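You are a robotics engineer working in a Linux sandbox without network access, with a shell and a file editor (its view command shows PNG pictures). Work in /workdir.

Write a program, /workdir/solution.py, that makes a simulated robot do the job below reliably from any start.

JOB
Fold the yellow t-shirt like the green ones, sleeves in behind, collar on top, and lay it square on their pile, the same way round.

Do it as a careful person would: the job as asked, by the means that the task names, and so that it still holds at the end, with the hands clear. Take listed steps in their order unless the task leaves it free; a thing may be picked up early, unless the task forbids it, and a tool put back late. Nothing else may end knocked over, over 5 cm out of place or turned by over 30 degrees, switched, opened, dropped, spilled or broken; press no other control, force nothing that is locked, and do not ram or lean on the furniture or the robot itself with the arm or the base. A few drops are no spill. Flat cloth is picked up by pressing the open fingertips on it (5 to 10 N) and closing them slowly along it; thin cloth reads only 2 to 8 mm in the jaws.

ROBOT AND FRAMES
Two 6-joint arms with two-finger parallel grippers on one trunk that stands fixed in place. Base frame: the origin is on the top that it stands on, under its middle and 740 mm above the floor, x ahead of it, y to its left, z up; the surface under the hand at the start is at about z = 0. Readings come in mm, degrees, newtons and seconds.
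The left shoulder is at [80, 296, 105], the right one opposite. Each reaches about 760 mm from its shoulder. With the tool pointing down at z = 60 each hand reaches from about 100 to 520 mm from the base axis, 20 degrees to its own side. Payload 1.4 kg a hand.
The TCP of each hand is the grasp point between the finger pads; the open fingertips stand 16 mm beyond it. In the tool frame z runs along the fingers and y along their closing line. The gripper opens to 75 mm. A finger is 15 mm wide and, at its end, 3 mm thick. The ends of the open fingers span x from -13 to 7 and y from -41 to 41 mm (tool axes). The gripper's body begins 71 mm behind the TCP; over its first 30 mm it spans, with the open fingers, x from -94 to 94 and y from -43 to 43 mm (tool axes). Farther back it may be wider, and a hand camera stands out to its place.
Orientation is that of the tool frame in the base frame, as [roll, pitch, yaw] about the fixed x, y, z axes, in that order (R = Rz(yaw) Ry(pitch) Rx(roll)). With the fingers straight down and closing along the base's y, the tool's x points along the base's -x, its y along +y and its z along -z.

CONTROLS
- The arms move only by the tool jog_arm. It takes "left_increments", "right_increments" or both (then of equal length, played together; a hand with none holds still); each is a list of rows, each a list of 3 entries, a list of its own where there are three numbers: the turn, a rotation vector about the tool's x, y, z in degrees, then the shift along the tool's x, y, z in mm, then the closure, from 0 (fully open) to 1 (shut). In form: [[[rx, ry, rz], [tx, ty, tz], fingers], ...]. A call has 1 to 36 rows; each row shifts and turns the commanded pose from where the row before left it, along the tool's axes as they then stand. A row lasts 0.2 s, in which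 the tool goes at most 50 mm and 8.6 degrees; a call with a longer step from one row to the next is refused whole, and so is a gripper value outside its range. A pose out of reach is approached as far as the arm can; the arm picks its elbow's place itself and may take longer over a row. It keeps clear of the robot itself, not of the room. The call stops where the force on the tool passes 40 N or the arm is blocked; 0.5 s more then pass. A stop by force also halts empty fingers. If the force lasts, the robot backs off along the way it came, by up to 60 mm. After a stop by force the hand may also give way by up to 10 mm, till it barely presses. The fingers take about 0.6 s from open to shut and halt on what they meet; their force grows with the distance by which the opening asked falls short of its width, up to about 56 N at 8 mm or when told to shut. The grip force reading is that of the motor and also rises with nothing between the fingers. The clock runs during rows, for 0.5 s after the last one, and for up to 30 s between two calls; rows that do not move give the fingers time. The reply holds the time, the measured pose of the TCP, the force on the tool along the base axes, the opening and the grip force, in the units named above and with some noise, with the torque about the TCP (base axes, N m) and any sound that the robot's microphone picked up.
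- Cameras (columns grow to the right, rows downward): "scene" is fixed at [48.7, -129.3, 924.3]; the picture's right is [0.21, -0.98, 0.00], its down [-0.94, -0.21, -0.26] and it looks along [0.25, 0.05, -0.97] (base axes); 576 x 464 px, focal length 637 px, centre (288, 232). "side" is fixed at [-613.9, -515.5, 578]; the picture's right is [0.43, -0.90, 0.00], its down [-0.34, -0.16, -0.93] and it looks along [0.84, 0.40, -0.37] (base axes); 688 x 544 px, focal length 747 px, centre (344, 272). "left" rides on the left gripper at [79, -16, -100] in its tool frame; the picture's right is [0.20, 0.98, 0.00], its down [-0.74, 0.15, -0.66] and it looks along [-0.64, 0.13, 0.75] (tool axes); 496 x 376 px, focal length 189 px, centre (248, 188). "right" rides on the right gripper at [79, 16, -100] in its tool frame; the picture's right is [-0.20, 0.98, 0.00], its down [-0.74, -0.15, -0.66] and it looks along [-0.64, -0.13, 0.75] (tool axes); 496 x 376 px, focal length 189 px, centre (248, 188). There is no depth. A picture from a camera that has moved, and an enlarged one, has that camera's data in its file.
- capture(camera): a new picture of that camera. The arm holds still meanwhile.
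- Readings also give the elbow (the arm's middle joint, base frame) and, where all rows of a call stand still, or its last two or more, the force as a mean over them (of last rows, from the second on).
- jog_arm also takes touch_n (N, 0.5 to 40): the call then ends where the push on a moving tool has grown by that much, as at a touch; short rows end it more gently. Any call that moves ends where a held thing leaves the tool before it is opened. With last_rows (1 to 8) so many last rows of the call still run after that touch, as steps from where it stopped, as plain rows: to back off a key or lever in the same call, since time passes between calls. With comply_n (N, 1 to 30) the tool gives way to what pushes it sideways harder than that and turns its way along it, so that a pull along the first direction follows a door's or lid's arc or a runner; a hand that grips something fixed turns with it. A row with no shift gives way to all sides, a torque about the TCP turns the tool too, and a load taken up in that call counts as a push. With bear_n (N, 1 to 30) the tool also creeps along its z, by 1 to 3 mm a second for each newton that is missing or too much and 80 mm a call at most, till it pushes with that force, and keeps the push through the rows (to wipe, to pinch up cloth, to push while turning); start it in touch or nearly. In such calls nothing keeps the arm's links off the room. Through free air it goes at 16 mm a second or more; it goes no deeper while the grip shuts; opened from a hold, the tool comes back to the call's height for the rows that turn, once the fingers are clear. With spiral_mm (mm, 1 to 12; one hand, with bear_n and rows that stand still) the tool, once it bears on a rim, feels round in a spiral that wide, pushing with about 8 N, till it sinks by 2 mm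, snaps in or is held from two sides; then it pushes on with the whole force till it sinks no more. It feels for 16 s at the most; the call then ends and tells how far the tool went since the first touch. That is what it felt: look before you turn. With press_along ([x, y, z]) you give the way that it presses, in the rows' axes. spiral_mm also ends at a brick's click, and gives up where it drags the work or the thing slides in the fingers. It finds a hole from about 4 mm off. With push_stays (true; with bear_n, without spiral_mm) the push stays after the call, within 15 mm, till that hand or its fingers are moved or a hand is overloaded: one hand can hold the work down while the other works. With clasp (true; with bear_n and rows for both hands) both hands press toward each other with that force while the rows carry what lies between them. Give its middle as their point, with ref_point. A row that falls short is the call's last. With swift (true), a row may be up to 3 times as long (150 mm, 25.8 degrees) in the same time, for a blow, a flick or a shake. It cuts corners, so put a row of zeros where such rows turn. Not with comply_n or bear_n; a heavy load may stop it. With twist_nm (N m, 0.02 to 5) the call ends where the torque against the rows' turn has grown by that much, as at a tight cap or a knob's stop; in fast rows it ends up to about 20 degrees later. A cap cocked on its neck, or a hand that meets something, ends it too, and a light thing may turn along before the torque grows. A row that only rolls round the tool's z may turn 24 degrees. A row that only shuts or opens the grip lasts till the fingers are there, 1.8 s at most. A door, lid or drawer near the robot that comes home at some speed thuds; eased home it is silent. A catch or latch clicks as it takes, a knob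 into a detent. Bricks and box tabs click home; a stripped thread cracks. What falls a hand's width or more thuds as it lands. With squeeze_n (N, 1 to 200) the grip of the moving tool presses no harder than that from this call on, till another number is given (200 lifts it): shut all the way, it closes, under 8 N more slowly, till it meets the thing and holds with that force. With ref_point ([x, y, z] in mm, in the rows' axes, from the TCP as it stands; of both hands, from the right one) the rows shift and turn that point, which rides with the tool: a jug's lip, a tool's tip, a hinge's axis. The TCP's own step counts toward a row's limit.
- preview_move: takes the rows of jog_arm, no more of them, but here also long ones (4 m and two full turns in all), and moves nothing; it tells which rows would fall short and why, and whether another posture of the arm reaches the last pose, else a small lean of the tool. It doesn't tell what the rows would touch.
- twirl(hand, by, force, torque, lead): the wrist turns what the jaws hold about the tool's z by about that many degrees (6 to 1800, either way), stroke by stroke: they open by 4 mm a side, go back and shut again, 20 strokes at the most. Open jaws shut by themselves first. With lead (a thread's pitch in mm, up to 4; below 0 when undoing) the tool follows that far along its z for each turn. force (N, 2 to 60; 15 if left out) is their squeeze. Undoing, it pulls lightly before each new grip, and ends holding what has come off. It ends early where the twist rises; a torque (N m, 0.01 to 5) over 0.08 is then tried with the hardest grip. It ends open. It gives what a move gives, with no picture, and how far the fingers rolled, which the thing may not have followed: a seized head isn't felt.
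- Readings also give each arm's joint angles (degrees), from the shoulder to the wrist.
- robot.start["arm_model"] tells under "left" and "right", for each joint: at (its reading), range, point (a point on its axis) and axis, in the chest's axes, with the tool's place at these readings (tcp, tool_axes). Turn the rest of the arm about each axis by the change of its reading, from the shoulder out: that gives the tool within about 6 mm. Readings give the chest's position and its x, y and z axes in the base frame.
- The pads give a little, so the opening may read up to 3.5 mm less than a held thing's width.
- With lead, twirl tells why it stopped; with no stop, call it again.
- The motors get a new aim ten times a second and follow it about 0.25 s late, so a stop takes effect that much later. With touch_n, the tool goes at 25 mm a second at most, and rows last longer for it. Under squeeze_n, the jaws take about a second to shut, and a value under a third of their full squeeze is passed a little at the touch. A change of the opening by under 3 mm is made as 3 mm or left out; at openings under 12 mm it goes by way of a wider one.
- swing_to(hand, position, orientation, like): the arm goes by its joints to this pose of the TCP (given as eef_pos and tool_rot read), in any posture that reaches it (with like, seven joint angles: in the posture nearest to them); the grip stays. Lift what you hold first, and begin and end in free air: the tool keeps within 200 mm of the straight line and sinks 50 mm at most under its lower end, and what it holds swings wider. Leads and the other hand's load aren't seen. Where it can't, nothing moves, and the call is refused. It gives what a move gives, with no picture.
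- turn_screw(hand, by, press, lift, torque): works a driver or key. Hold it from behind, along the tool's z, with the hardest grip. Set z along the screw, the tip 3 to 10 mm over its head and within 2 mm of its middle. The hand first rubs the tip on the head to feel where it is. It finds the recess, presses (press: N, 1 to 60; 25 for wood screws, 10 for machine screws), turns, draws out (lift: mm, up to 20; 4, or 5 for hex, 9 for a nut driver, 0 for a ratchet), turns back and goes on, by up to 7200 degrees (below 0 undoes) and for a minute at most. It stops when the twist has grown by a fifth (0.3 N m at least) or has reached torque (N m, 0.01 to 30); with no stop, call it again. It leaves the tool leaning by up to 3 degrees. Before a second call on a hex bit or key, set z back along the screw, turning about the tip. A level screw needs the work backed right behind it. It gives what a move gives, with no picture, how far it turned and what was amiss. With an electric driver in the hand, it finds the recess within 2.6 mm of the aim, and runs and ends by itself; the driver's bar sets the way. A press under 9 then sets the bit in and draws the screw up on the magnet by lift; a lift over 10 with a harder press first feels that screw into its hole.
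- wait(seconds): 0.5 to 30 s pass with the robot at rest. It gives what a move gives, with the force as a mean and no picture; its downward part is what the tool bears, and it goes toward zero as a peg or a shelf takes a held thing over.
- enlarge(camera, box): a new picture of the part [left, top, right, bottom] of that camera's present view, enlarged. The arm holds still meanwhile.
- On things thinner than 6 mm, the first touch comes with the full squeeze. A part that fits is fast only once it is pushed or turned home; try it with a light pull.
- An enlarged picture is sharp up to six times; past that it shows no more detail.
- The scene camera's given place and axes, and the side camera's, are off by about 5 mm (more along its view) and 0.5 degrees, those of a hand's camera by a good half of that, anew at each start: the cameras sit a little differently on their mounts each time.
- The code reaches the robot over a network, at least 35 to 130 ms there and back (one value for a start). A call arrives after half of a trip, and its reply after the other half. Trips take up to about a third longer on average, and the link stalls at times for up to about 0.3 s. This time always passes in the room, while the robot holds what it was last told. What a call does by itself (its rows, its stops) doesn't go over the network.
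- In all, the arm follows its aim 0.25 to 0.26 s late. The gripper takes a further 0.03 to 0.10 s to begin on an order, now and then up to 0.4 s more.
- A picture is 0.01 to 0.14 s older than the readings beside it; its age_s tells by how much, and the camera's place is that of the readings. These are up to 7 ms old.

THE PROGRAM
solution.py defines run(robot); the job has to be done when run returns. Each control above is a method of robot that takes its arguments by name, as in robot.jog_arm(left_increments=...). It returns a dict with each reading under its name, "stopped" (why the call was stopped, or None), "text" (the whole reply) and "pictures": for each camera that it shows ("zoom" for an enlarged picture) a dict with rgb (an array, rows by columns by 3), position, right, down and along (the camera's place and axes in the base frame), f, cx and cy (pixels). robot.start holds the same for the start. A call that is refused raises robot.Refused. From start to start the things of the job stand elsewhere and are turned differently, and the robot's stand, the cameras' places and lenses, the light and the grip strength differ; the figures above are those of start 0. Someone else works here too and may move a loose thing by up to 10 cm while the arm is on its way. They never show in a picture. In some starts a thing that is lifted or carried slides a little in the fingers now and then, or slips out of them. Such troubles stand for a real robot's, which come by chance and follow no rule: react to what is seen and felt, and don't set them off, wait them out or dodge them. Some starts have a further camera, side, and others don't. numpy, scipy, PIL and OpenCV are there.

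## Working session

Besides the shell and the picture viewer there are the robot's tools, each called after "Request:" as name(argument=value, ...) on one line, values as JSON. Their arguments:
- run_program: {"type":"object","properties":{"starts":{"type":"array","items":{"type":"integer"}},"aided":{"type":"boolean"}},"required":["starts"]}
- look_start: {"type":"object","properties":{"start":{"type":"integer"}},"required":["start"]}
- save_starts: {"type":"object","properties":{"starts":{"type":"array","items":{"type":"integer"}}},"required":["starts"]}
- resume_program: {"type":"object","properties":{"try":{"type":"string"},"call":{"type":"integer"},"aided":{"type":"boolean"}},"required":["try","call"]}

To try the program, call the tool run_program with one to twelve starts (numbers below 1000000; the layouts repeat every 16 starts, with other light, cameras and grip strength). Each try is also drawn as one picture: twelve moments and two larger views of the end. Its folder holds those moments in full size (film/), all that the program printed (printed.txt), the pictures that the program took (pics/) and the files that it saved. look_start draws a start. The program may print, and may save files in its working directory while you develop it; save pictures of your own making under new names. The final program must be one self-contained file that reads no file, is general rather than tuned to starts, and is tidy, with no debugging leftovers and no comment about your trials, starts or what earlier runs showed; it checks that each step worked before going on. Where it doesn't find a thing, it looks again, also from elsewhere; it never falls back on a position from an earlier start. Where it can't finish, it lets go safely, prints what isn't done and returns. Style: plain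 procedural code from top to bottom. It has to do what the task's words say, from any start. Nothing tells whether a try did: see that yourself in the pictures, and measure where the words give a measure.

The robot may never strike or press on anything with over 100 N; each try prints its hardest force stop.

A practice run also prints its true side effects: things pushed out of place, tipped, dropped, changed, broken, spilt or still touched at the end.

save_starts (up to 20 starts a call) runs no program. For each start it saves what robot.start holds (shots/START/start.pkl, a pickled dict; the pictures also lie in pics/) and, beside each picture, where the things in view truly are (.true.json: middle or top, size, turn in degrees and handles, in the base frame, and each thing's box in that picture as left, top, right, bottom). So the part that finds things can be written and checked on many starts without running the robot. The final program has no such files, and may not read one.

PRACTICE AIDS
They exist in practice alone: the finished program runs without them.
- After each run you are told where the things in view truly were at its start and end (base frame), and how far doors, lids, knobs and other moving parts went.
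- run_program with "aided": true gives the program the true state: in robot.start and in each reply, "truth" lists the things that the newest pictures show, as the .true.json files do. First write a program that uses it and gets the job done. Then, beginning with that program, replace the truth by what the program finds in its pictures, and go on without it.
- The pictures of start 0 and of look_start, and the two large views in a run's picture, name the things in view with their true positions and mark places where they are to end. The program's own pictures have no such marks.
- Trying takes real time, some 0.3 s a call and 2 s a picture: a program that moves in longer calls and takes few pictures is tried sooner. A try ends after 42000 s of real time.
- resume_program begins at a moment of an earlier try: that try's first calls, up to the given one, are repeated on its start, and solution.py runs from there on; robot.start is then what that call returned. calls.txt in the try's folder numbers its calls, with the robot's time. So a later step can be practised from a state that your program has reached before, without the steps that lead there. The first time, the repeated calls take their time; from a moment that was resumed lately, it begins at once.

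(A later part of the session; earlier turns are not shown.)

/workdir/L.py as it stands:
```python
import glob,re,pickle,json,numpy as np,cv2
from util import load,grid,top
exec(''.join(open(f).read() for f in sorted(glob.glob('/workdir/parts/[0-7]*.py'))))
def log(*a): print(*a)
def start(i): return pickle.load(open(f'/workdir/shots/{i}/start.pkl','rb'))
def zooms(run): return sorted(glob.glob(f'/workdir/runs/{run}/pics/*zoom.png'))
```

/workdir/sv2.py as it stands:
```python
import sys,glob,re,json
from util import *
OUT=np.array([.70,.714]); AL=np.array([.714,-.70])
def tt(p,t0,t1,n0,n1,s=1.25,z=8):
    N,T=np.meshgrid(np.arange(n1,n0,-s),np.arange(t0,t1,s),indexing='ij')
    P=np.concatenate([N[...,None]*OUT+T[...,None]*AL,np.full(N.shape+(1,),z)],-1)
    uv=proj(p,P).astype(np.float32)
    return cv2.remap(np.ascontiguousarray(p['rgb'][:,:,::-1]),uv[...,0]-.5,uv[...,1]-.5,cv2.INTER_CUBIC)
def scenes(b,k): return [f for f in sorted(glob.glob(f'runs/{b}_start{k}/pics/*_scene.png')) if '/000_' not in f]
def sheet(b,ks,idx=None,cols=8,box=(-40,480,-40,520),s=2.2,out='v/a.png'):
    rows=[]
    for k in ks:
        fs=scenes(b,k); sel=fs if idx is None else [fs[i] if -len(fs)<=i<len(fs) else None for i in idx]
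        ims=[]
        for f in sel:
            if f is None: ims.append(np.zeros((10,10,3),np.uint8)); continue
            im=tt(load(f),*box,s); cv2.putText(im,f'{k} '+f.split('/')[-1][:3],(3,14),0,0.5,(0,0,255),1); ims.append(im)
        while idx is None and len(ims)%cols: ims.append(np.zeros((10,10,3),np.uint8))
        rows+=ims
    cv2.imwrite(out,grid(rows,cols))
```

Request:
run_program(starts=[145,150,151,154,155,157,134,144,146,147,148,149], aided=true)

```text
start 145: the program ran to its end; ended at 596 s after 349 calls; force stops 0; side effects: none; picture: runs/047_start145/film.png
truly, at the start (base frame, mm): yellow stamped t-shirt middle [228.0, -173.0, 30.0], its own corners (two of the hem, then the upper outer ends) [[195.0, -189.0, 2.0], [161.0, -141.0, 2.0], [174.0, -181.0, 23.0], [252.0, -148.0, 2.0]], the middle of its top edge [207.0, -104.0, 2.0], 21% lying open; folded green t-shirt middle [397.0, -492.0, 31.0], turned -24.0 degrees; folded green t-shirt middle [397.0, -480.0, 10.0], turned -27.0 degrees
truly, at the end (base frame, mm): yellow stamped t-shirt middle [410.0, -503.0, 56.0], its own corners (two of the hem, then the upper outer ends) [[420.0, -434.0, 48.0], [493.0, -473.0, 52.0], [467.0, -552.0, 53.0], [382.0, -437.0, 59.0]], the middle of its top edge [493.0, -432.0, 43.0], 28% lying open; folded green t-shirt middle [394.0, -467.0, 10.0], turned -39.0 degrees; folded green t-shirt middle [410.0, -495.0, 31.0], turned -42.0 degrees
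The t-shirt lies folded on the pile.

start 150: the program ran to its end; ended at 581 s after 330 calls; force stops 0; side effects: none; picture: runs/047_start150/film.png
truly, at the start (base frame, mm): yellow stamped t-shirt middle [228.0, -173.0, 30.0], its own corners (two of the hem, then the upper outer ends) [[195.0, -189.0, 2.0], [161.0, -141.0, 2.0], [174.0, -181.0, 23.0], [252.0, -148.0, 2.0]], the middle of its top edge [207.0, -104.0, 2.0], 21% lying open; folded green t-shirt middle [525.0, -378.0, 31.0], turned -11.0 degrees; folded green t-shirt middle [524.0, -370.0, 10.0], turned -14.0 degrees
truly, at the end (base frame, mm): yellow stamped t-shirt middle [342.0, 62.0, 14.0], its own corners (two of the hem, then the upper outer ends) [[362.0, 137.0, 14.0], [420.0, 45.0, 14.0], [426.0, 44.0, 17.0], [362.0, 93.0, 5.0]], the middle of its top edge [444.0, 137.0, 15.0], 30% lying open; folded green t-shirt middle [537.0, -371.0, 31.0], turned -15.0 degrees; folded green t-shirt middle [535.0, -359.0, 10.0], turned -17.0 degrees
Not done: the pile of green t-shirts can't be seen

start 151: the program ran to its end; ended at 624 s after 339 calls; force stops 0; side effects: none; picture: runs/047_start151/film.png
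truly, at the start (base frame, mm): yellow stamped t-shirt middle [228.0, -173.0, 30.0], its own corners (two of the hem, then the upper outer ends) [[195.0, -189.0, 2.0], [161.0, -141.0, 2.0], [174.0, -181.0, 23.0], [252.0, -148.0, 2.0]], the middle of its top edge [207.0, -104.0, 2.0], 21% lying open; folded green t-shirt middle [406.0, -432.0, 31.0], turned -29.0 degrees; folded green t-shirt middle [404.0, -417.0, 10.0], turned -31.0 degrees
truly, at the end (base frame, mm): yellow stamped t-shirt middle [322.0, 1.0, 6.0], its own corners (two of the hem, then the upper outer ends) [[557.0, 52.0, 2.0], [336.0, 258.0, 4.0], [124.0, 58.0, 6.0], [382.0, -172.0, 2.0]], the middle of its top edge [199.0, -153.0, 2.0], 88% lying open; folded green t-shirt middle [413.0, -423.0, 31.0], turned -23.0 degrees; folded green t-shirt middle [427.0, -428.0, 10.0], turned -24.0 degrees
Not done: time cap

start 154: the program ran to its end; ended at 648 s after 381 calls; force stops 0; side effects: none; picture: runs/047_start154/film.png
truly, at the start (base frame, mm): yellow stamped t-shirt middle [228.0, -173.0, 30.0], its own corners (two of the hem, then the upper outer ends) [[195.0, -189.0, 2.0], [161.0, -141.0, 2.0], [174.0, -181.0, 23.0], [252.0, -148.0, 2.0]], the middle of its top edge [207.0, -104.0, 2.0], 21% lying open; folded green t-shirt middle [470.0, -387.0, 31.0], turned -26.0 degrees; folded green t-shirt middle [469.0, -374.0, 10.0], turned -28.0 degrees
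truly, at the end (base frame, mm): yellow stamped t-shirt middle [309.0, -2.0, 8.0], its own corners (two of the hem, then the upper outer ends) [[450.0, 175.0, 11.0], [500.0, 108.0, 16.0], [252.0, -100.0, 27.0], [202.0, -31.0, 20.0]], the middle of its top edge [161.0, -135.0, 2.0], 52% lying open; folded green t-shirt middle [463.0, -375.0, 31.0], turned -29.0 degrees; folded green t-shirt middle [461.0, -358.0, 10.0], turned -30.0 degrees
Not done: time cap

start 155: the program ran to its end; ended at 516 s after 306 calls; force stops 0; side effects: none; picture: runs/047_start155/film.png
truly, at the start (base frame, mm): yellow stamped t-shirt middle [228.0, -173.0, 30.0], its own corners (two of the hem, then the upper outer ends) [[195.0, -189.0, 2.0], [161.0, -141.0, 2.0], [174.0, -181.0, 23.0], [252.0, -148.0, 2.0]], the middle of its top edge [207.0, -104.0, 2.0], 21% lying open; folded green t-shirt middle [469.0, -441.0, 31.0], turned -32.0 degrees; folded green t-shirt middle [468.0, -425.0, 10.0], turned -35.0 degrees
truly, at the end (base frame, mm): yellow stamped t-shirt middle [482.0, -448.0, 54.0], its own corners (two of the hem, then the upper outer ends) [[483.0, -360.0, 56.0], [569.0, -419.0, 50.0], [530.0, -466.0, 50.0], [448.0, -399.0, 51.0]], the middle of its top edge [549.0, -351.0, 43.0], 29% lying open; folded green t-shirt middle [478.0, -430.0, 31.0], turned -43.0 degrees; folded green t-shirt middle [482.0, -408.0, 10.0], turned -41.0 degrees
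The t-shirt lies folded on the pile.

start 157: the program ran to its end; ended at 656 s after 386 calls; force stops 0; side effects: none; picture: runs/047_start157/film.png
truly, at the start (base frame, mm): yellow stamped t-shirt middle [228.0, -173.0, 30.0], its own corners (two of the hem, then the upper outer ends) [[195.0, -189.0, 2.0], [161.0, -141.0, 2.0], [174.0, -181.0, 23.0], [252.0, -148.0, 2.0]], the middle of its top edge [207.0, -104.0, 2.0], 21% lying open; folded green t-shirt middle [450.0, -528.0, 31.0], turned -41.0 degrees; folded green t-shirt middle [453.0, -515.0, 10.0], turned -43.0 degrees
truly, at the end (base frame, mm): yellow stamped t-shirt middle [262.0, -501.0, 24.0], its own corners (two of the hem, then the upper outer ends) [[239.0, -456.0, 56.0], [316.0, -388.0, 16.0], [365.0, -609.0, 3.0], [208.0, -453.0, 53.0]], the middle of its top edge [317.0, -517.0, 50.0], 25% lying open; folded green t-shirt middle [439.0, -529.0, 31.0], turned -65.0 degrees; folded green t-shirt middle [455.0, -511.0, 10.0], turned -56.0 degrees
Not done: time cap

start 134: the program ran to its end; ended at 548 s after 336 calls; force stops 1, the hardest at 40 N; side effects: none; picture: runs/047_start134/film.png
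truly, at the start (base frame, mm): yellow stamped t-shirt middle [228.0, -173.0, 30.0], its own corners (two of the hem, then the upper outer ends) [[195.0, -189.0, 2.0], [161.0, -141.0, 2.0], [174.0, -181.0, 23.0], [252.0, -148.0, 2.0]], the middle of its top edge [207.0, -104.0, 2.0], 21% lying open; folded green t-shirt middle [525.0, -378.0, 31.0], turned -11.0 degrees; folded green t-shirt middle [524.0, -370.0, 10.0], turned -14.0 degrees
truly, at the end (base frame, mm): yellow stamped t-shirt middle [550.0, -408.0, 53.0], its own corners (two of the hem, then the upper outer ends) [[529.0, -331.0, 53.0], [625.0, -345.0, 52.0], [584.0, -385.0, 48.0], [494.0, -375.0, 51.0]], the middle of its top edge [558.0, -298.0, 43.0], 29% lying open; folded green t-shirt middle [538.0, -390.0, 31.0], turned -17.0 degrees; folded green t-shirt middle [535.0, -378.0, 10.0], turned -17.0 degrees
The t-shirt lies folded on the pile.

start 144: the program ran to its end; ended at 474 s after 262 calls; force stops 0; side effects: none; picture: runs/047_start144/film.png
truly, at the start (base frame, mm): yellow stamped t-shirt middle [228.0, -173.0, 30.0], its own corners (two of the hem, then the upper outer ends) [[195.0, -189.0, 2.0], [161.0, -141.0, 2.0], [174.0, -181.0, 23.0], [252.0, -148.0, 2.0]], the middle of its top edge [207.0, -104.0, 2.0], 21% lying open; folded green t-shirt middle [449.0, -400.0, 31.0], turned -61.0 degrees; folded green t-shirt middle [455.0, -392.0, 10.0], turned -63.0 degrees
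truly, at the end (base frame, mm): yellow stamped t-shirt middle [423.0, -394.0, 57.0], its own corners (two of the hem, then the upper outer ends) [[491.0, -315.0, 48.0], [387.0, -338.0, 43.0], [497.0, -482.0, 13.0], [392.0, -344.0, 63.0]], the middle of its top edge [526.0, -318.0, 43.0], 32% lying open; folded green t-shirt middle [449.0, -400.0, 31.0], turned -61.0 degrees; folded green t-shirt middle [455.0, -392.0, 10.0], turned -63.0 degrees
The t-shirt lies folded on the pile.

start 146: the program ran to its end; ended at 624 s after 344 calls; force stops 0; side effects: none; picture: runs/047_start146/film.png
truly, at the start (base frame, mm): yellow stamped t-shirt middle [228.0, -173.0, 30.0], its own corners (two of the hem, then the upper outer ends) [[195.0, -189.0, 2.0], [161.0, -141.0, 2.0], [174.0, -181.0, 23.0], [252.0, -148.0, 2.0]], the middle of its top edge [207.0, -104.0, 2.0], 21% lying open; folded green t-shirt middle [500.0, -366.0, 31.0], turned -57.0 degrees; folded green t-shirt middle [508.0, -360.0, 10.0], turned -60.0 degrees
truly, at the end (base frame, mm): yellow stamped t-shirt middle [278.0, 32.0, 8.0], its own corners (two of the hem, then the upper outer ends) [[218.0, 114.0, 2.0], [145.0, 96.0, 28.0], [360.0, 247.0, 5.0], [353.0, -192.0, 9.0]], the middle of its top edge [463.0, 11.0, 2.0], 68% lying open; folded green t-shirt middle [499.0, -361.0, 31.0], turned -55.0 degrees; folded green t-shirt middle [508.0, -359.0, 10.0], turned -60.0 degrees
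Not done: time cap

start 147: the program ran to its end; ended at 632 s after 357 calls; force stops 0; side effects: none; picture: runs/047_start147/film.png
truly, at the start (base frame, mm): yellow stamped t-shirt middle [228.0, -173.0, 30.0], its own corners (two of the hem, then the upper outer ends) [[195.0, -189.0, 2.0], [161.0, -141.0, 2.0], [174.0, -181.0, 23.0], [252.0, -148.0, 2.0]], the middle of its top edge [207.0, -104.0, 2.0], 21% lying open; folded green t-shirt middle [450.0, -426.0, 31.0], turned -71.0 degrees; folded green t-shirt middle [453.0, -417.0, 10.0], turned -73.0 degrees
truly, at the end (base frame, mm): yellow stamped t-shirt middle [298.0, 9.0, 5.0], its own corners (two of the hem, then the upper outer ends) [[349.0, 281.0, 4.0], [556.0, 66.0, 12.0], [323.0, -165.0, 4.0], [129.0, 27.0, 27.0]], the middle of its top edge [155.0, -123.0, 2.0], 89% lying open; folded green t-shirt middle [449.0, -416.0, 31.0], turned -66.0 degrees; folded green t-shirt middle [453.0, -410.0, 10.0], turned -70.0 degrees
Not done: time cap

start 148: the program ran to its end; ended at 627 s after 331 calls; force stops 0; side effects: none; picture: runs/047_start148/film.png
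truly, at the start (base frame, mm): yellow stamped t-shirt middle [228.0, -173.0, 30.0], its own corners (two of the hem, then the upper outer ends) [[195.0, -189.0, 2.0], [161.0, -141.0, 2.0], [174.0, -181.0, 23.0], [252.0, -148.0, 2.0]], the middle of its top edge [207.0, -104.0, 2.0], 21% lying open; folded green t-shirt middle [472.0, -367.0, 31.0], turned -62.0 degrees; folded green t-shirt middle [478.0, -359.0, 10.0], turned -64.0 degrees
truly, at the end (base frame, mm): yellow stamped t-shirt middle [325.0, -6.0, 10.0], its own corners (two of the hem, then the upper outer ends) [[474.0, 160.0, 11.0], [504.0, 96.0, 8.0], [224.0, -93.0, 14.0], [285.0, -52.0, 20.0]], the middle of its top edge [173.0, -127.0, 2.0], 50% lying open; folded green t-shirt middle [472.0, -367.0, 31.0], turned -62.0 degrees; folded green t-shirt middle [478.0, -359.0, 10.0], turned -64.0 degrees
Not done: time cap

start 149: the program ran to its end; ended at 633 s after 334 calls; force stops 1, the hardest at 82 N; side effects: none; picture: runs/047_start149/film.png
truly, at the start (base frame, mm): yellow stamped t-shirt middle [228.0, -173.0, 30.0], its own corners (two of the hem, then the upper outer ends) [[195.0, -189.0, 2.0], [161.0, -141.0, 2.0], [174.0, -181.0, 23.0], [252.0, -148.0, 2.0]], the middle of its top edge [207.0, -104.0, 2.0], 21% lying open; folded green t-shirt middle [474.0, -321.0, 31.0], turned -73.0 degrees; folded green t-shirt middle [477.0, -312.0, 10.0], turned -76.0 degrees
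truly, at the end (base frame, mm): yellow stamped t-shirt middle [321.0, 37.0, 7.0], its own corners (two of the hem, then the upper outer ends) [[383.0, 273.0, 2.0], [536.0, 63.0, 2.0], [333.0, -136.0, 22.0], [133.0, 86.0, 3.0]], the middle of its top edge [181.0, -95.0, 2.0], 82% lying open; folded green t-shirt middle [474.0, -321.0, 31.0], turned -73.0 degrees; folded green t-shirt middle [477.0, -312.0, 10.0], turned -76.0 degrees
Not done: time cap
```

```bash
cd /workdir && python sm.py 047; cat sm.py | head -50
```

```text
134 |30@3 d102@41 h135@60 B45,[216,195],0.98,15 STOP lb-49 hung STOP B82,[166,210],0.81,11 F[-51,-7],6,[166,210],green,72 «223.1 is not the same way ro» |46@237 d54@270 d53@302 d96U@346 STOP STOP STOP STOP e101@378 h132@398 ARMS ARMS B44,[225,202],0.98,12 lb-41 hung F[-5,-16],3,[223,201],green,0 BACK F[-5,-16],3,[223,205],green,19 «544.3 None»
144 |30@2 d101@34 h135@54 B47,[217,193],0.99,13 lb-46 hung F[14,-9],1,[217,198],green,11 «168.5 None» |36@184 d95U@226 e114U@260 h138U@280 t95@305 e102@334 h132@354 ARMS ARMS B48,[221,200],0.97,12 lb-31 hung F[3,7],-1,[229,212],green,0 «469.9 None»
145 |31@3 d110@34 h127@55 h137@76 B39,[225,195],0.99,9 lb-51 hung F[5,-18],-2,[216,197],green,11 BACK F[6,-18],-2,[226,189],green,43 «260.8 the green t-shirts sho» |44@276 d58@318 d77U@373 e91@398 h137@418 B38,[225,193],0.98,11 lb-52 hung F[4,-4],-3,[216,202],green,18 BACK F[4,-4],-3,[218,198],green,27 «592.2 None»
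146 |30@3 d100@33 h141@53 STOP ARMS B46,[228,200],0.98,14 lb-15 hung F[3,-6],1,[222,208],green,0 «198.1 None» |47@213 d64@246 e73@266 e102U@286 ARMS e84@307 d84@339 e94@367 h127U@386 t106@405 h122@424 h120@444 e112@475 h129@495 ARMS ARMS ARMS B57,[226,210],0.97,16 BAD |46U@565
147 |30@2 d99@40 h131@59 ARMS B46,[218,195],0.99,7 lb-43 hung F[15,-2],0,[216,207],green,13 «185.9 None» |37@201 d104@246 h129U@265 t104@289 e112@318 h133@338 B48,[224,198],0.98,11 lb-21 hung F[-6,0],-6,[243,216],green,0 «450.6 is not folded neatly t» |46@465 d58@526 d92@567 e118@600 h134@620
148 |30@2 d39@47 NO d62@84 h122@104 h131@123 ARMS B50,[226,216],0.97,14 BAD |47U@204 d89@266 e105U@297 h127U@317 t105@335 h107@354 h107@374 e82@406 REACH d96@451 e95@475 h131U@495 t97@519 e119@554 h130@573
149 |30@3 d98@35 h139@55 B47,[218,183],0.99,10 lb-26 hung F[-3,-5],1,[217,203],green,0 «187.7 None» |42@202 d100@275 h139U@294 t91@321 e88@348 e102@377 h108U@397 STOP t37@424 d100@494 e109@522 h133U@542 t100@568 h128@588 e122@620
150 |30@3 d103@34 h131@54 B39,[225,193],0.98,11 lb-16 hung F[-1,-20],0,[207,208],green,4 «192.2 is not folded neatly t» |50U@206 d64@276 e91U@298 e115U@319 e98@354 h107@375 h135@395 e106@416 h135@436 B38,[228,201],0.96,8 BACK
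151 |31@2 d99@33 h138@52 B40,[220,186],0.99,9 lb-30 hung F[-8,15],-6,[232,188],green,0 BACK BACK F[-7,15],-6,[238,195],green,0 «237.4 None» |47@252 d48@270 d70@302 e96U@326 e90@353 h102@377 h96@397 e126@420 h108U@439 ARMS STOP t38@465 d52@547 d84@585 e100@605
154 |30@2 d97@35 h138@56 B45,[222,187],0.98,10 lb-44 hung F[-1,-2],-3,[216,194],green,0 BACK F[-1,-2],-3,[220,184],green,15 «221.4 None» |50@236 d57U@271 d108@311 h137@332 STOP STOP B46,[220,194],0.97,10 lb-35 hung F[-17,9],-12,[194,200],green,26 «477.8 is not the same way ro» |37@493 d102@554 h138@575 BACK
155 |30@2 d89@36 h135@56 B44,[229,194],0.98,8 lb-53 hung F[-5,2],-13,[240,211],green,0 «189.2 does not lie square on» |43@204 d68@236 e89@262 h122@282 h124@302 e113@330 h134@350 B41,[220,195],0.98,10 lb-53 hung F[0,-12],5,[217,201],green,0 BACK F[1,-12],5,[220,202],green,0 «512.6 None»
157 |30@3 d100@49 h129@70 B43,[218,193],0.98,13 lb-25 hung F[-6,-4],2,[216,201],green,0 BACK F[-6,-4],2,[225,193],green,14 «244.5 None» |44@259 d72U@279 e82@313 h95U@333 e78U@366 h118U@386 t126@403 h126@424 h125@444 e104@473 h129@493 B46,[227,207],0.98,13 lb-12 hung BACK
import glob,re,sys
for d in sorted(glob.glob(f'runs/{sys.argv[1]}_*')):
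    s=[]; prev=None
    for l in open(d+'/log.txt'):
        if l==prev: continue
        m=re.match(r"LOOK ([\d.]+) area (\d+) print (\d+) (.*)",l)
        if m:
            la=re.findall(r"'(\w+)'",m.group(4))
            s.append(f"{la[-1][0] if len(la)>1 else '|'}{m.group(2)}{'U' if int(m.group(3))>75 else ''}@{float(m.group(1)):.0f}")
        elif l.startswith('BOX') and 'hung' not in ''.join(s[-1:]) and not (s and s[-1].startswith(('F','OFF','BACK'))): s.append('B'+re.sub(r'\.?\s+',' ',l.split(']',1)[1].strip()).replace('.]',']').replace(' ',','))
        elif l.startswith('FINAL'):
            t='F'+re.sub(r'\.?\s+',',',l[6:].strip()).replace('.]',']').replace('[,','[')
            if t not in s[-2:]: s.append(t)
        elif l.startswith(('BAD','NO GRIP','STOP','OFF','BACK','ARMS','REACH','ANCHOR')): s.append(l.split()[0])
        elif l.startswith('FAULT'): s.append('«'+l.strip()[6:].replace('the t-shirt ','')[:28]+'»')
        elif l.startswith('  left behind'): s.append('lb'+l.split()[-1][:3])
        elif l.startswith('  hung'): s.append('hung')
    print(d[-3:],' '.join(s))
```

```bash
cd /workdir && cat pk.py; cat fin.py; cat bs2.py; cat lk.py
```

```text
# pk.py BATCH starts: per attempt: flat, strip, lifted, pack, views on the pile
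from ov import *
from sv2 import tt
import os
def events(d):
    T=[float(l.split()[1]) for l in open(d+'/calls.txt') if 'capture' in l or 'enlarge' in l]
    P=list(zip(T,[f for f in sorted(glob.glob(d+'/pics/*.png')) if '/000_' not in f]))
    def at(t,cam): return min((abs(a-t),f) for a,f in P if f.endswith(cam+'.png'))[1]
    L=open(d+'/log.txt').read().split('\n'); out=[]; x=None; seen=set(); onpile=False
    for i,l in enumerate(L):
        if l.startswith('LOOK'): look=float(l.split()[1]); onpile=False; first=True
        if l.startswith('STRIP'):
            if first: out.append(None); out.append(('S',at(look,'scene'))); first=False
            strip=float(l.split()[1])
        if l.startswith('  lifted'): out.append(('S',at(strip,'scene'))); out.append(('S',at(float(l.split()[1]),'scene')))
        if l.startswith('PILE'): x=[float(v) for v in l.split('[')[1].split(']')[0].split()]
        if l.startswith('  hung'): onpile=True
        if l.startswith('BACK'): onpile=None
        if l.startswith('BOX') and onpile is not None:
            t=float(l.split()[1])
            if t in seen: continue
            seen.add(t); out.append(('v',at(t,'right'),x) if onpile else ('s',at(t,'scene')))
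    return out
if __name__=='__main__':
    cols=int(sys.argv[2]); size=min(2000//cols,340); ims=[]
    for k in sys.argv[3:]:
        d=f'runs/{sys.argv[1]}_start{k}'
        for e in events(d):
            if e is None:
                while len(ims)%cols: ims.append(np.zeros((size,size,3),np.uint8))
                continue
            tag=os.path.basename(e[1])[:3]
            if e[0]=='v': im=overlay(d[5:],tag,e[2],size)
            else:
                im=tt(load(e[1]),50,380,70,400,330/size) if e[0]=='s' else tt(load(e[1]),-30,470,-20,480,500/size)
                cv2.putText(im,k+' '+tag,(3,16),0,0.55,(0,0,255),2)
            ims.append(im[:size,:size])
    cv2.imwrite('v/a.png',grid(ims,cols))
from L import *
from sv2 import tt
import sys
def log(*a): pass
def topview(f,size=330):
    p=load(f); s=shirt_in(p,PILE_TOP+16)
    if s is None: return cv2.resize(cv2.imread(f),(size,size))
    ax=unit(s['points'].mean(0)-s['print'].mean(0)) if len(s['print']) else toward(45)
    b=box_of(s,ax); st=np.linspace(-165,165,size); xy=b['middle']-st[:,None,None]*b['axis']-st[None,:,None]*left_of(b['axis'])
    return np.ascontiguousarray(sample(p,xy,PILE_TOP+10)[0][...,::-1].astype(np.uint8))
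if __name__=='__main__':
    cols=int(sys.argv[2]); ims=[]; size=min(2000//cols,340)
    for a in sys.argv[3:]:
        if a.isdigit():
            while len(ims)%cols: ims.append(np.zeros((size,size,3),np.uint8))
            d=f'runs/{sys.argv[1]}_start{a}'; continue
        f=glob.glob(f"{d}/pics/{a[:3]}_{dict(s='scene',S='scene',W='scene',r='right',l='left',z='zoom',v='right')[a[3]]}.png")[0]
        im={'s':lambda: tt(load(f),50,380,70,400,330/size),'S':lambda: tt(load(f),-30,470,-20,480,500/size),'W':lambda: tt(load(f),-100,600,-130,570,700/size),'v':lambda: topview(f,size)}.get(a[3],lambda: cv2.resize(cv2.imread(f)[:300,80:420] if a[3] in 'rl' else cv2.imread(f),(size,size)))()
        cv2.putText(im,d.split('start')[1]+' '+a,(3,16),0,0.55,(0,0,255),2); ims.append(im[:size,:size])
    cv2.imwrite('v/a.png',grid(ims,cols))
from sv2 import *
import sys
def stages(d):
    k=d.split('start')[1]; b=d[5:8]
    calls=open(d+'/calls.txt').read()
    zs=sorted(glob.glob(d+'/pics/*_zoom.png')+glob.glob(d+'/pics/*_left.png'))
    return calls
if __name__=='__main__':
    for k in sys.argv[2:]:
        d=f'runs/{sys.argv[1]}_start{k}'
        print(k,' '.join(f.split('/')[-1][:-4].replace('_scene','s').replace('_right','r').replace('_left','l').replace('_zoom','z') for f in sorted(glob.glob(d+'/pics/*.png'))))
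# lk.py BATCH COLS starts: all scene pictures of the spreading phases
from L import *
from sv2 import tt
import sys,os,re
cols=int(sys.argv[2]); size=min(2000//cols,340); ims=[]
for k in sys.argv[3:]:
    k,*lim=k.split(':'); d=f'runs/{sys.argv[1]}_start{k}'
    T=[float(l.split()[1]) for l in open(d+'/calls.txt') if 'capture' in l or 'enlarge' in l]
    P=list(zip(T,[f for f in sorted(glob.glob(d+'/pics/*.png')) if '/000_' not in f]))
    L=open(d+'/log.txt').read().split('\n'); spans=[]; t0=0; tags={}
    for l in L:
        if l.startswith('LOOK'):
            t=float(l.split()[1]); tags[round(t)]=re.findall(r"'(\w+)'",l)[-1][0]
            if t0 is None: t0=t
        if l.startswith('STRIP') and t0 is not None: spans.append((t0-1,float(l.split()[1])+0.5)); t0=None
    if t0 is not None: spans.append((t0-1,1e9))
    while len(ims)%cols: ims.append(np.zeros((size,size,3),np.uint8))
    for t,f in P:
        if f.endswith('scene.png') and any(a<=t<=b for a,b in spans) and (not lim or float(lim[0])<=t<=float(lim[1])):
            im=tt(load(f),-100,600,-130,570,700/size)[:size,:size].copy()
            cv2.putText(im,f"{k} {os.path.basename(f)[:3]} {t:.0f}{tags.get(round(t),'')}",(3,16),0,0.5,(0,0,255),2); ims.append(im)
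cv2.imwrite('v/a.png',grid(ims,cols))
```

```bash
cd /workdir && grep -h "STOP\|SIDEVIEW" runs/047_*/log.txt | head -80; grep -c . runs/047_*/log.txt
```

```text
STOP stopped in row 2 (right hand): the force on the tool passed its limit at 40 N (the readings are from after the stop); the commanded pose is now the measured one [] [([620.0, -539.0, 22.0], [-7.5, 3.1, -0.9])]
STOP None ['row 9 (row 9: the arm would meet the other arm; short by 8.0 mm and 2.0 degrees)'] [([412.0, -310.0, 124.0], [7.2, -15.3, 0.3]), ([566.0, -312.0, 127.0], [5.6, -2.5, 3.2])]
STOP None ["row 1 (row 1: the arm would meet the robot's body; short by 5.0 mm and 7.0 degrees)"] [([85.0, 83.0, 15.0], [-1.3, -1.7, 2.4]), ([546.0, 5.0, 32.0], [0.2, 0.4, 2.9])]
STOP None ["row 2 (row 2: the arm would meet the robot's body; short by 9.0 mm and 0.0 degrees)"] [([85.0, 83.0, 14.0], [0.0, -5.6, 2.9]), ([539.0, -0.0, 14.0], [10.0, 6.4, 2.6])]
STOP None ["row 4 (row 4: the arm would meet the robot's body; short by 3.0 mm and 0.0 degrees)"] [([86.0, 83.0, 14.0], [-1.0, -3.8, 4.7]), ([538.0, 2.0, 14.0], [11.8, 5.8, 3.4])]
STOP None ["row 4 (row 4: the arm would meet the robot's body; short by 3.0 mm and 0.0 degrees)"] [([87.0, 82.0, 14.0], [-2.2, -5.1, 5.1]), ([538.0, 3.0, 14.0], [11.7, 5.5, 2.7])]
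SIDEVIEW 12
SIDEVIEW 11
SIDEVIEW 10
SIDEVIEW 7
SIDEVIEW 9
STOP stopped in row 5 (right hand): the held thing left the tool; the commanded pose is now the measured one [] [([364.0, 236.0, 39.0], [0.2, 0.4, -0.9]), ([125.0, 84.0, 82.0], [-0.4, 0.9, 0.2])]
SIDEVIEW 7
SIDEVIEW 9
SIDEVIEW 11
STOP stopped in row 11 (left hand): the force on the tool passed its limit at 82 N (the readings are from after the stop); the commanded pose is now the measured one [] [([317.0, 257.0, 402.0], [0.9, -2.7, 7.5]), ([149.0, 48.0, 412.0], [-0.5, 1.1, 3.3])]
SIDEVIEW 12
STOP stopped in row 11 (left hand): the arm was blocked; the commanded pose is now the measured one [] [([320.0, 256.0, 416.0], [0.3, -0.1, -0.1]), ([167.0, 68.0, 426.0], [1.8, 3.2, 6.9])]
SIDEVIEW 13
STOP None ["row 2 (row 2: the arm would meet the robot's body; short by 4.0 mm and 0.0 degrees)"] [([121.0, -102.0, 10.0], [-0.6, -0.4, 6.9])]
STOP None ["row 2 (row 2: the arm would meet the robot's body; short by 4.0 mm and 0.0 degrees)"] [([127.0, -100.0, 10.0], [-0.2, -0.3, 6.9])]
SIDEVIEW 15
SIDEVIEW 9
runs/047_start134/log.txt:273
runs/047_start144/log.txt:212
runs/047_start145/log.txt:307
runs/047_start146/log.txt:257
runs/047_start147/log.txt:271
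runs/047_start148/log.txt:223
runs/047_start149/log.txt:225
runs/047_start150/log.txt:272
runs/047_start151/log.txt:259
runs/047_start154/log.txt:325
runs/047_start155/log.txt:252
runs/047_start157/log.txt:318
```

```bash
cd /workdir && grep -n -B6 -A6 "82 N" runs/047_start149/log.txt | cut -c1-260; grep -n "jog_arm" runs/047_start149/calls.txt | awk '$2>395 && $2<425' | cut -c1-200; head -3 runs/047_start149/calls.txt
```

```text
155-LOOK 396.7 area 108 print 359 ['none', 'drawn', 'diagonal', 'hem', 'turn', 'ends', 'ends', 'hem']
156-  hover 400.6 l [359,252,26,3,0,-13] e[-8,0,6] gap 36.7 r [148,42,31,-1,1,14] e[-4,-8,11] gap 35.3
157-  pinch 404.7 l [374,240,1,7,-1,-15] e[9,-4,17] gap 3.8 r [158,46,6,0,0,14] e[-4,0,19] gap 2.3
158-  THICK ['left']
159-  hover 408.2 l [364,235,26,4,1,-14] e[-4,1,6] gap 27.7
160-  pinch 411.7 l [372,226,2,6,1,-14] e[7,-1,17] gap 3.0
161:STOP stopped in row 11 (left hand): the force on the tool passed its limit at 82 N (the readings are from after the stop); the commanded pose is now the measured one [] [([317.0, 257.0, 402.0], [0.9, -2.7, 7.5]), ([149.0, 48.0, 412.0], [-0.5, 1.1, 3.3])]
162-   truth [[[344,227,2],[312,290,38],[164,64,61],[265,122,1]],[143,5,2],0.25,78,[[78,10,10],[114,-22,2],[384,249,4],[317,295,3]]]
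163-LOOK 423.8 area 37 print 0 ['none', 'drawn', 'diagonal', 'hem', 'turn', 'ends', 'ends', 'hem', 'turn']
164-  hover 427.4 r [235,89,35,4,1,1] e[-7,-6,14] gap 36.9
165-  pinch 430.9 r [234,98,11,6,2,2] e[-4,-1,25] gap 5.1
166-  THICK ['right']
167-  hover 435.3 r [224,95,34,4,1,1] e[-5,-12,12] gap 27.9
216:216 396.7 s jog_arm
218:218 400.6 s jog_arm
219:219 402.5 s jog_arm
220:220 404.7 s jog_arm
221:221 406.2 s jog_arm
222:222 407.2 s jog_arm
223:223 408.2 s jog_arm
224:224 409.5 s jog_arm
225:225 411.7 s jog_arm
226:226 414.6 s jog_arm
229:229 418.5 s jog_arm
230:230 420.4 s jog_arm
231:231 423.8 s jog_arm
1 2.6 s jog_arm
2 2.7 s capture
3 5.4 s jog_arm
```

View /workdir/start0/pics/000_side.png

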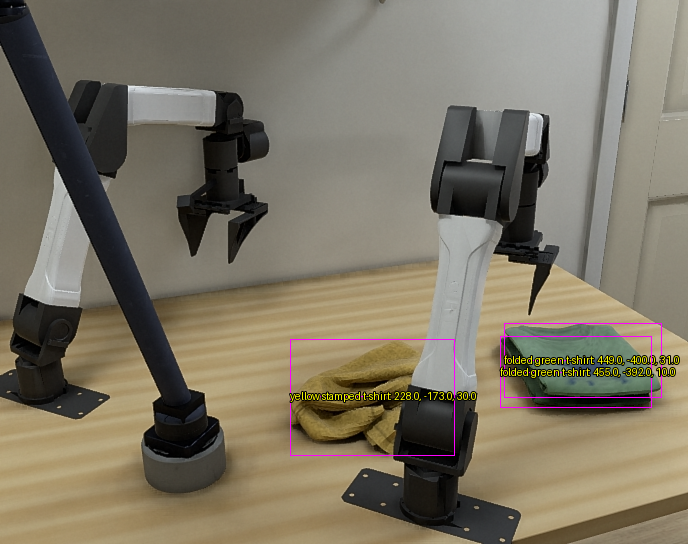

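```bash
cd /workdir && ls runs/047_start149/film; python - <<'E'
import cv2,numpy as np,glob
a=cv2.imread('start0/pics/000_scene.png'); 
fs=sorted(glob.glob('shots/*/pics/000_side.png'))[:5]
ims=[cv2.resize(a,(600,480))]+[cv2.resize(cv2.imread(f),(600,480)) for f in fs]
cv2.imwrite('v/a.png',np.vstack([np.hstack(ims[:3]),np.hstack(ims[3:6])]))
E
```

```text
00_0s.png
01_35s.png
02_70s.png
03_109s.png
04_163s.png
05_226s.png
06_295s.png
07_348s.png
08_418s.png
09_494s.png
10_568s.png
11_633s.png
```

View /workdir/v/a.png

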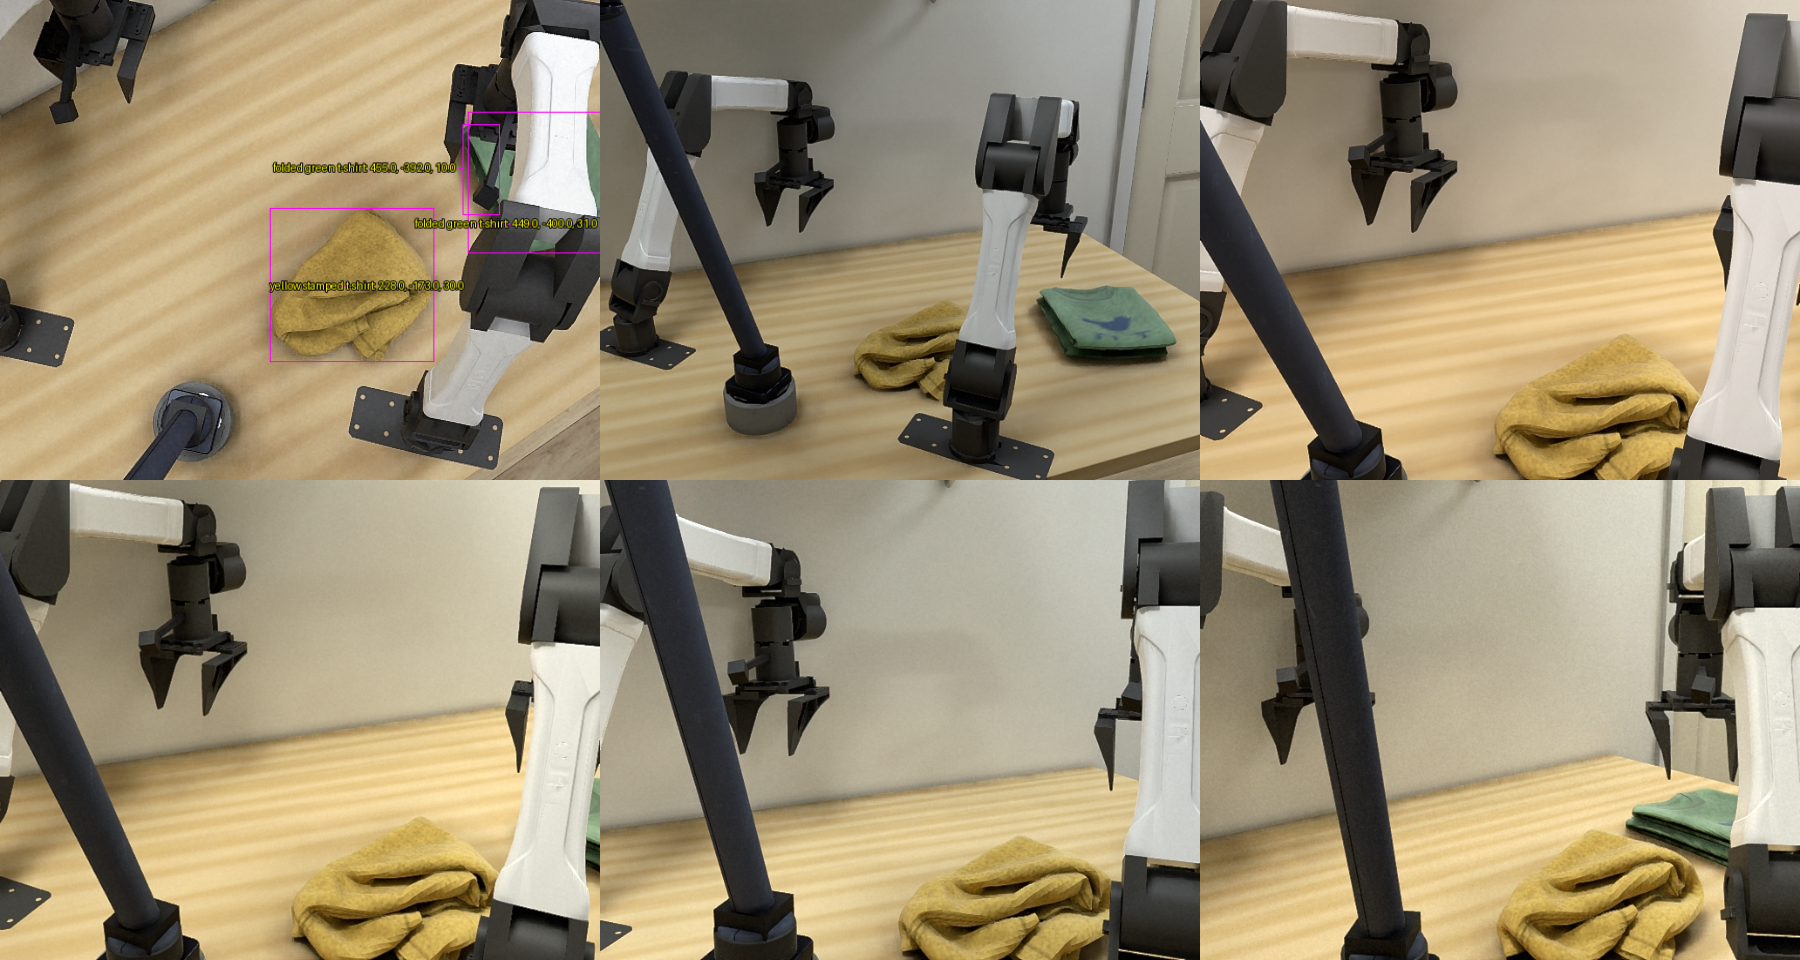

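View /workdir/runs/047_start149/film.png

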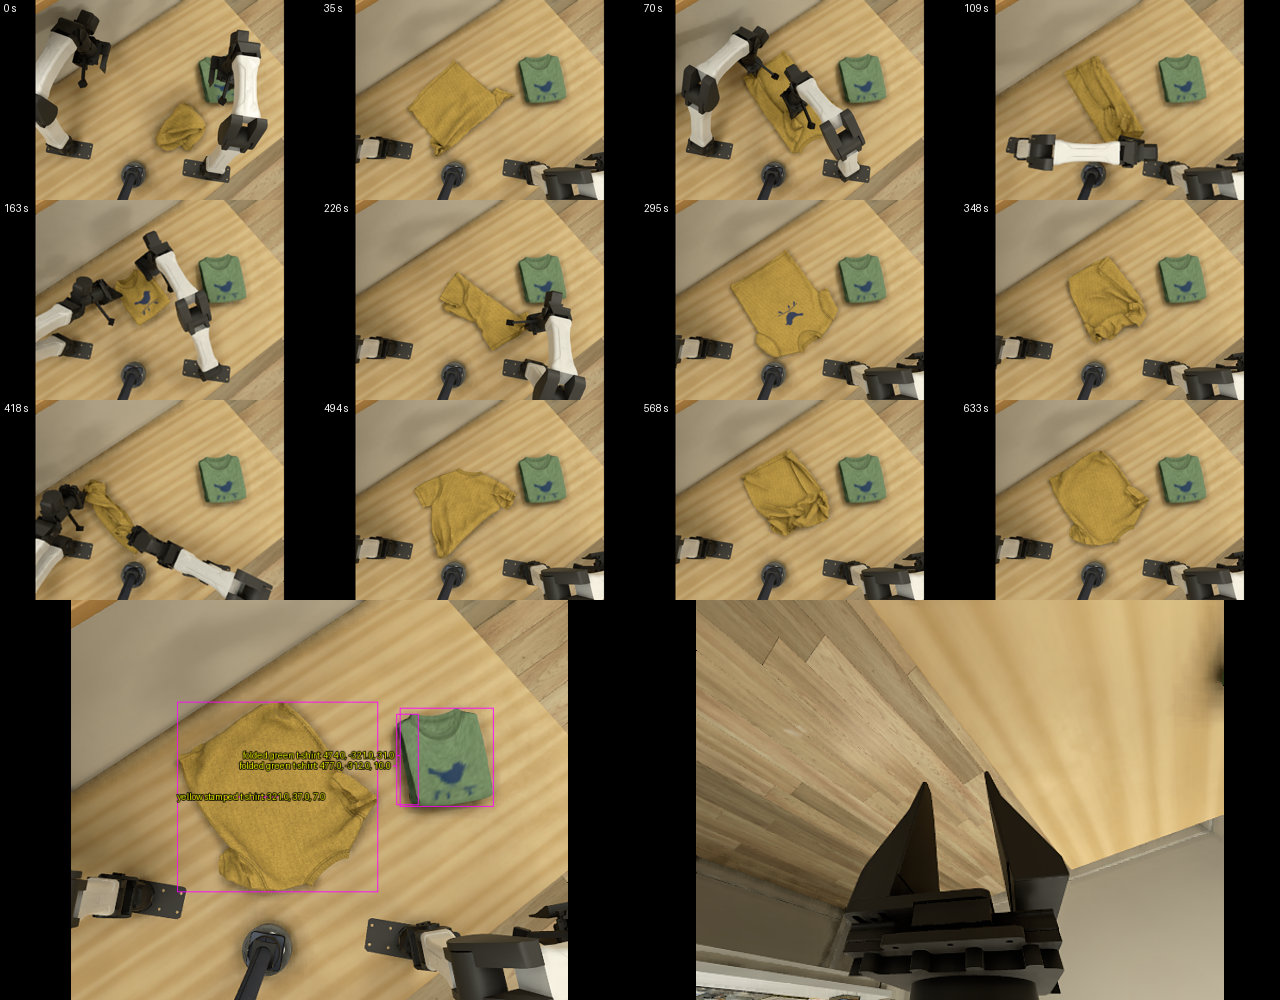

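```bash
cd /workdir && python pk.py 047 8 144 145 134 150 148 155
```

```text
(no output)
```

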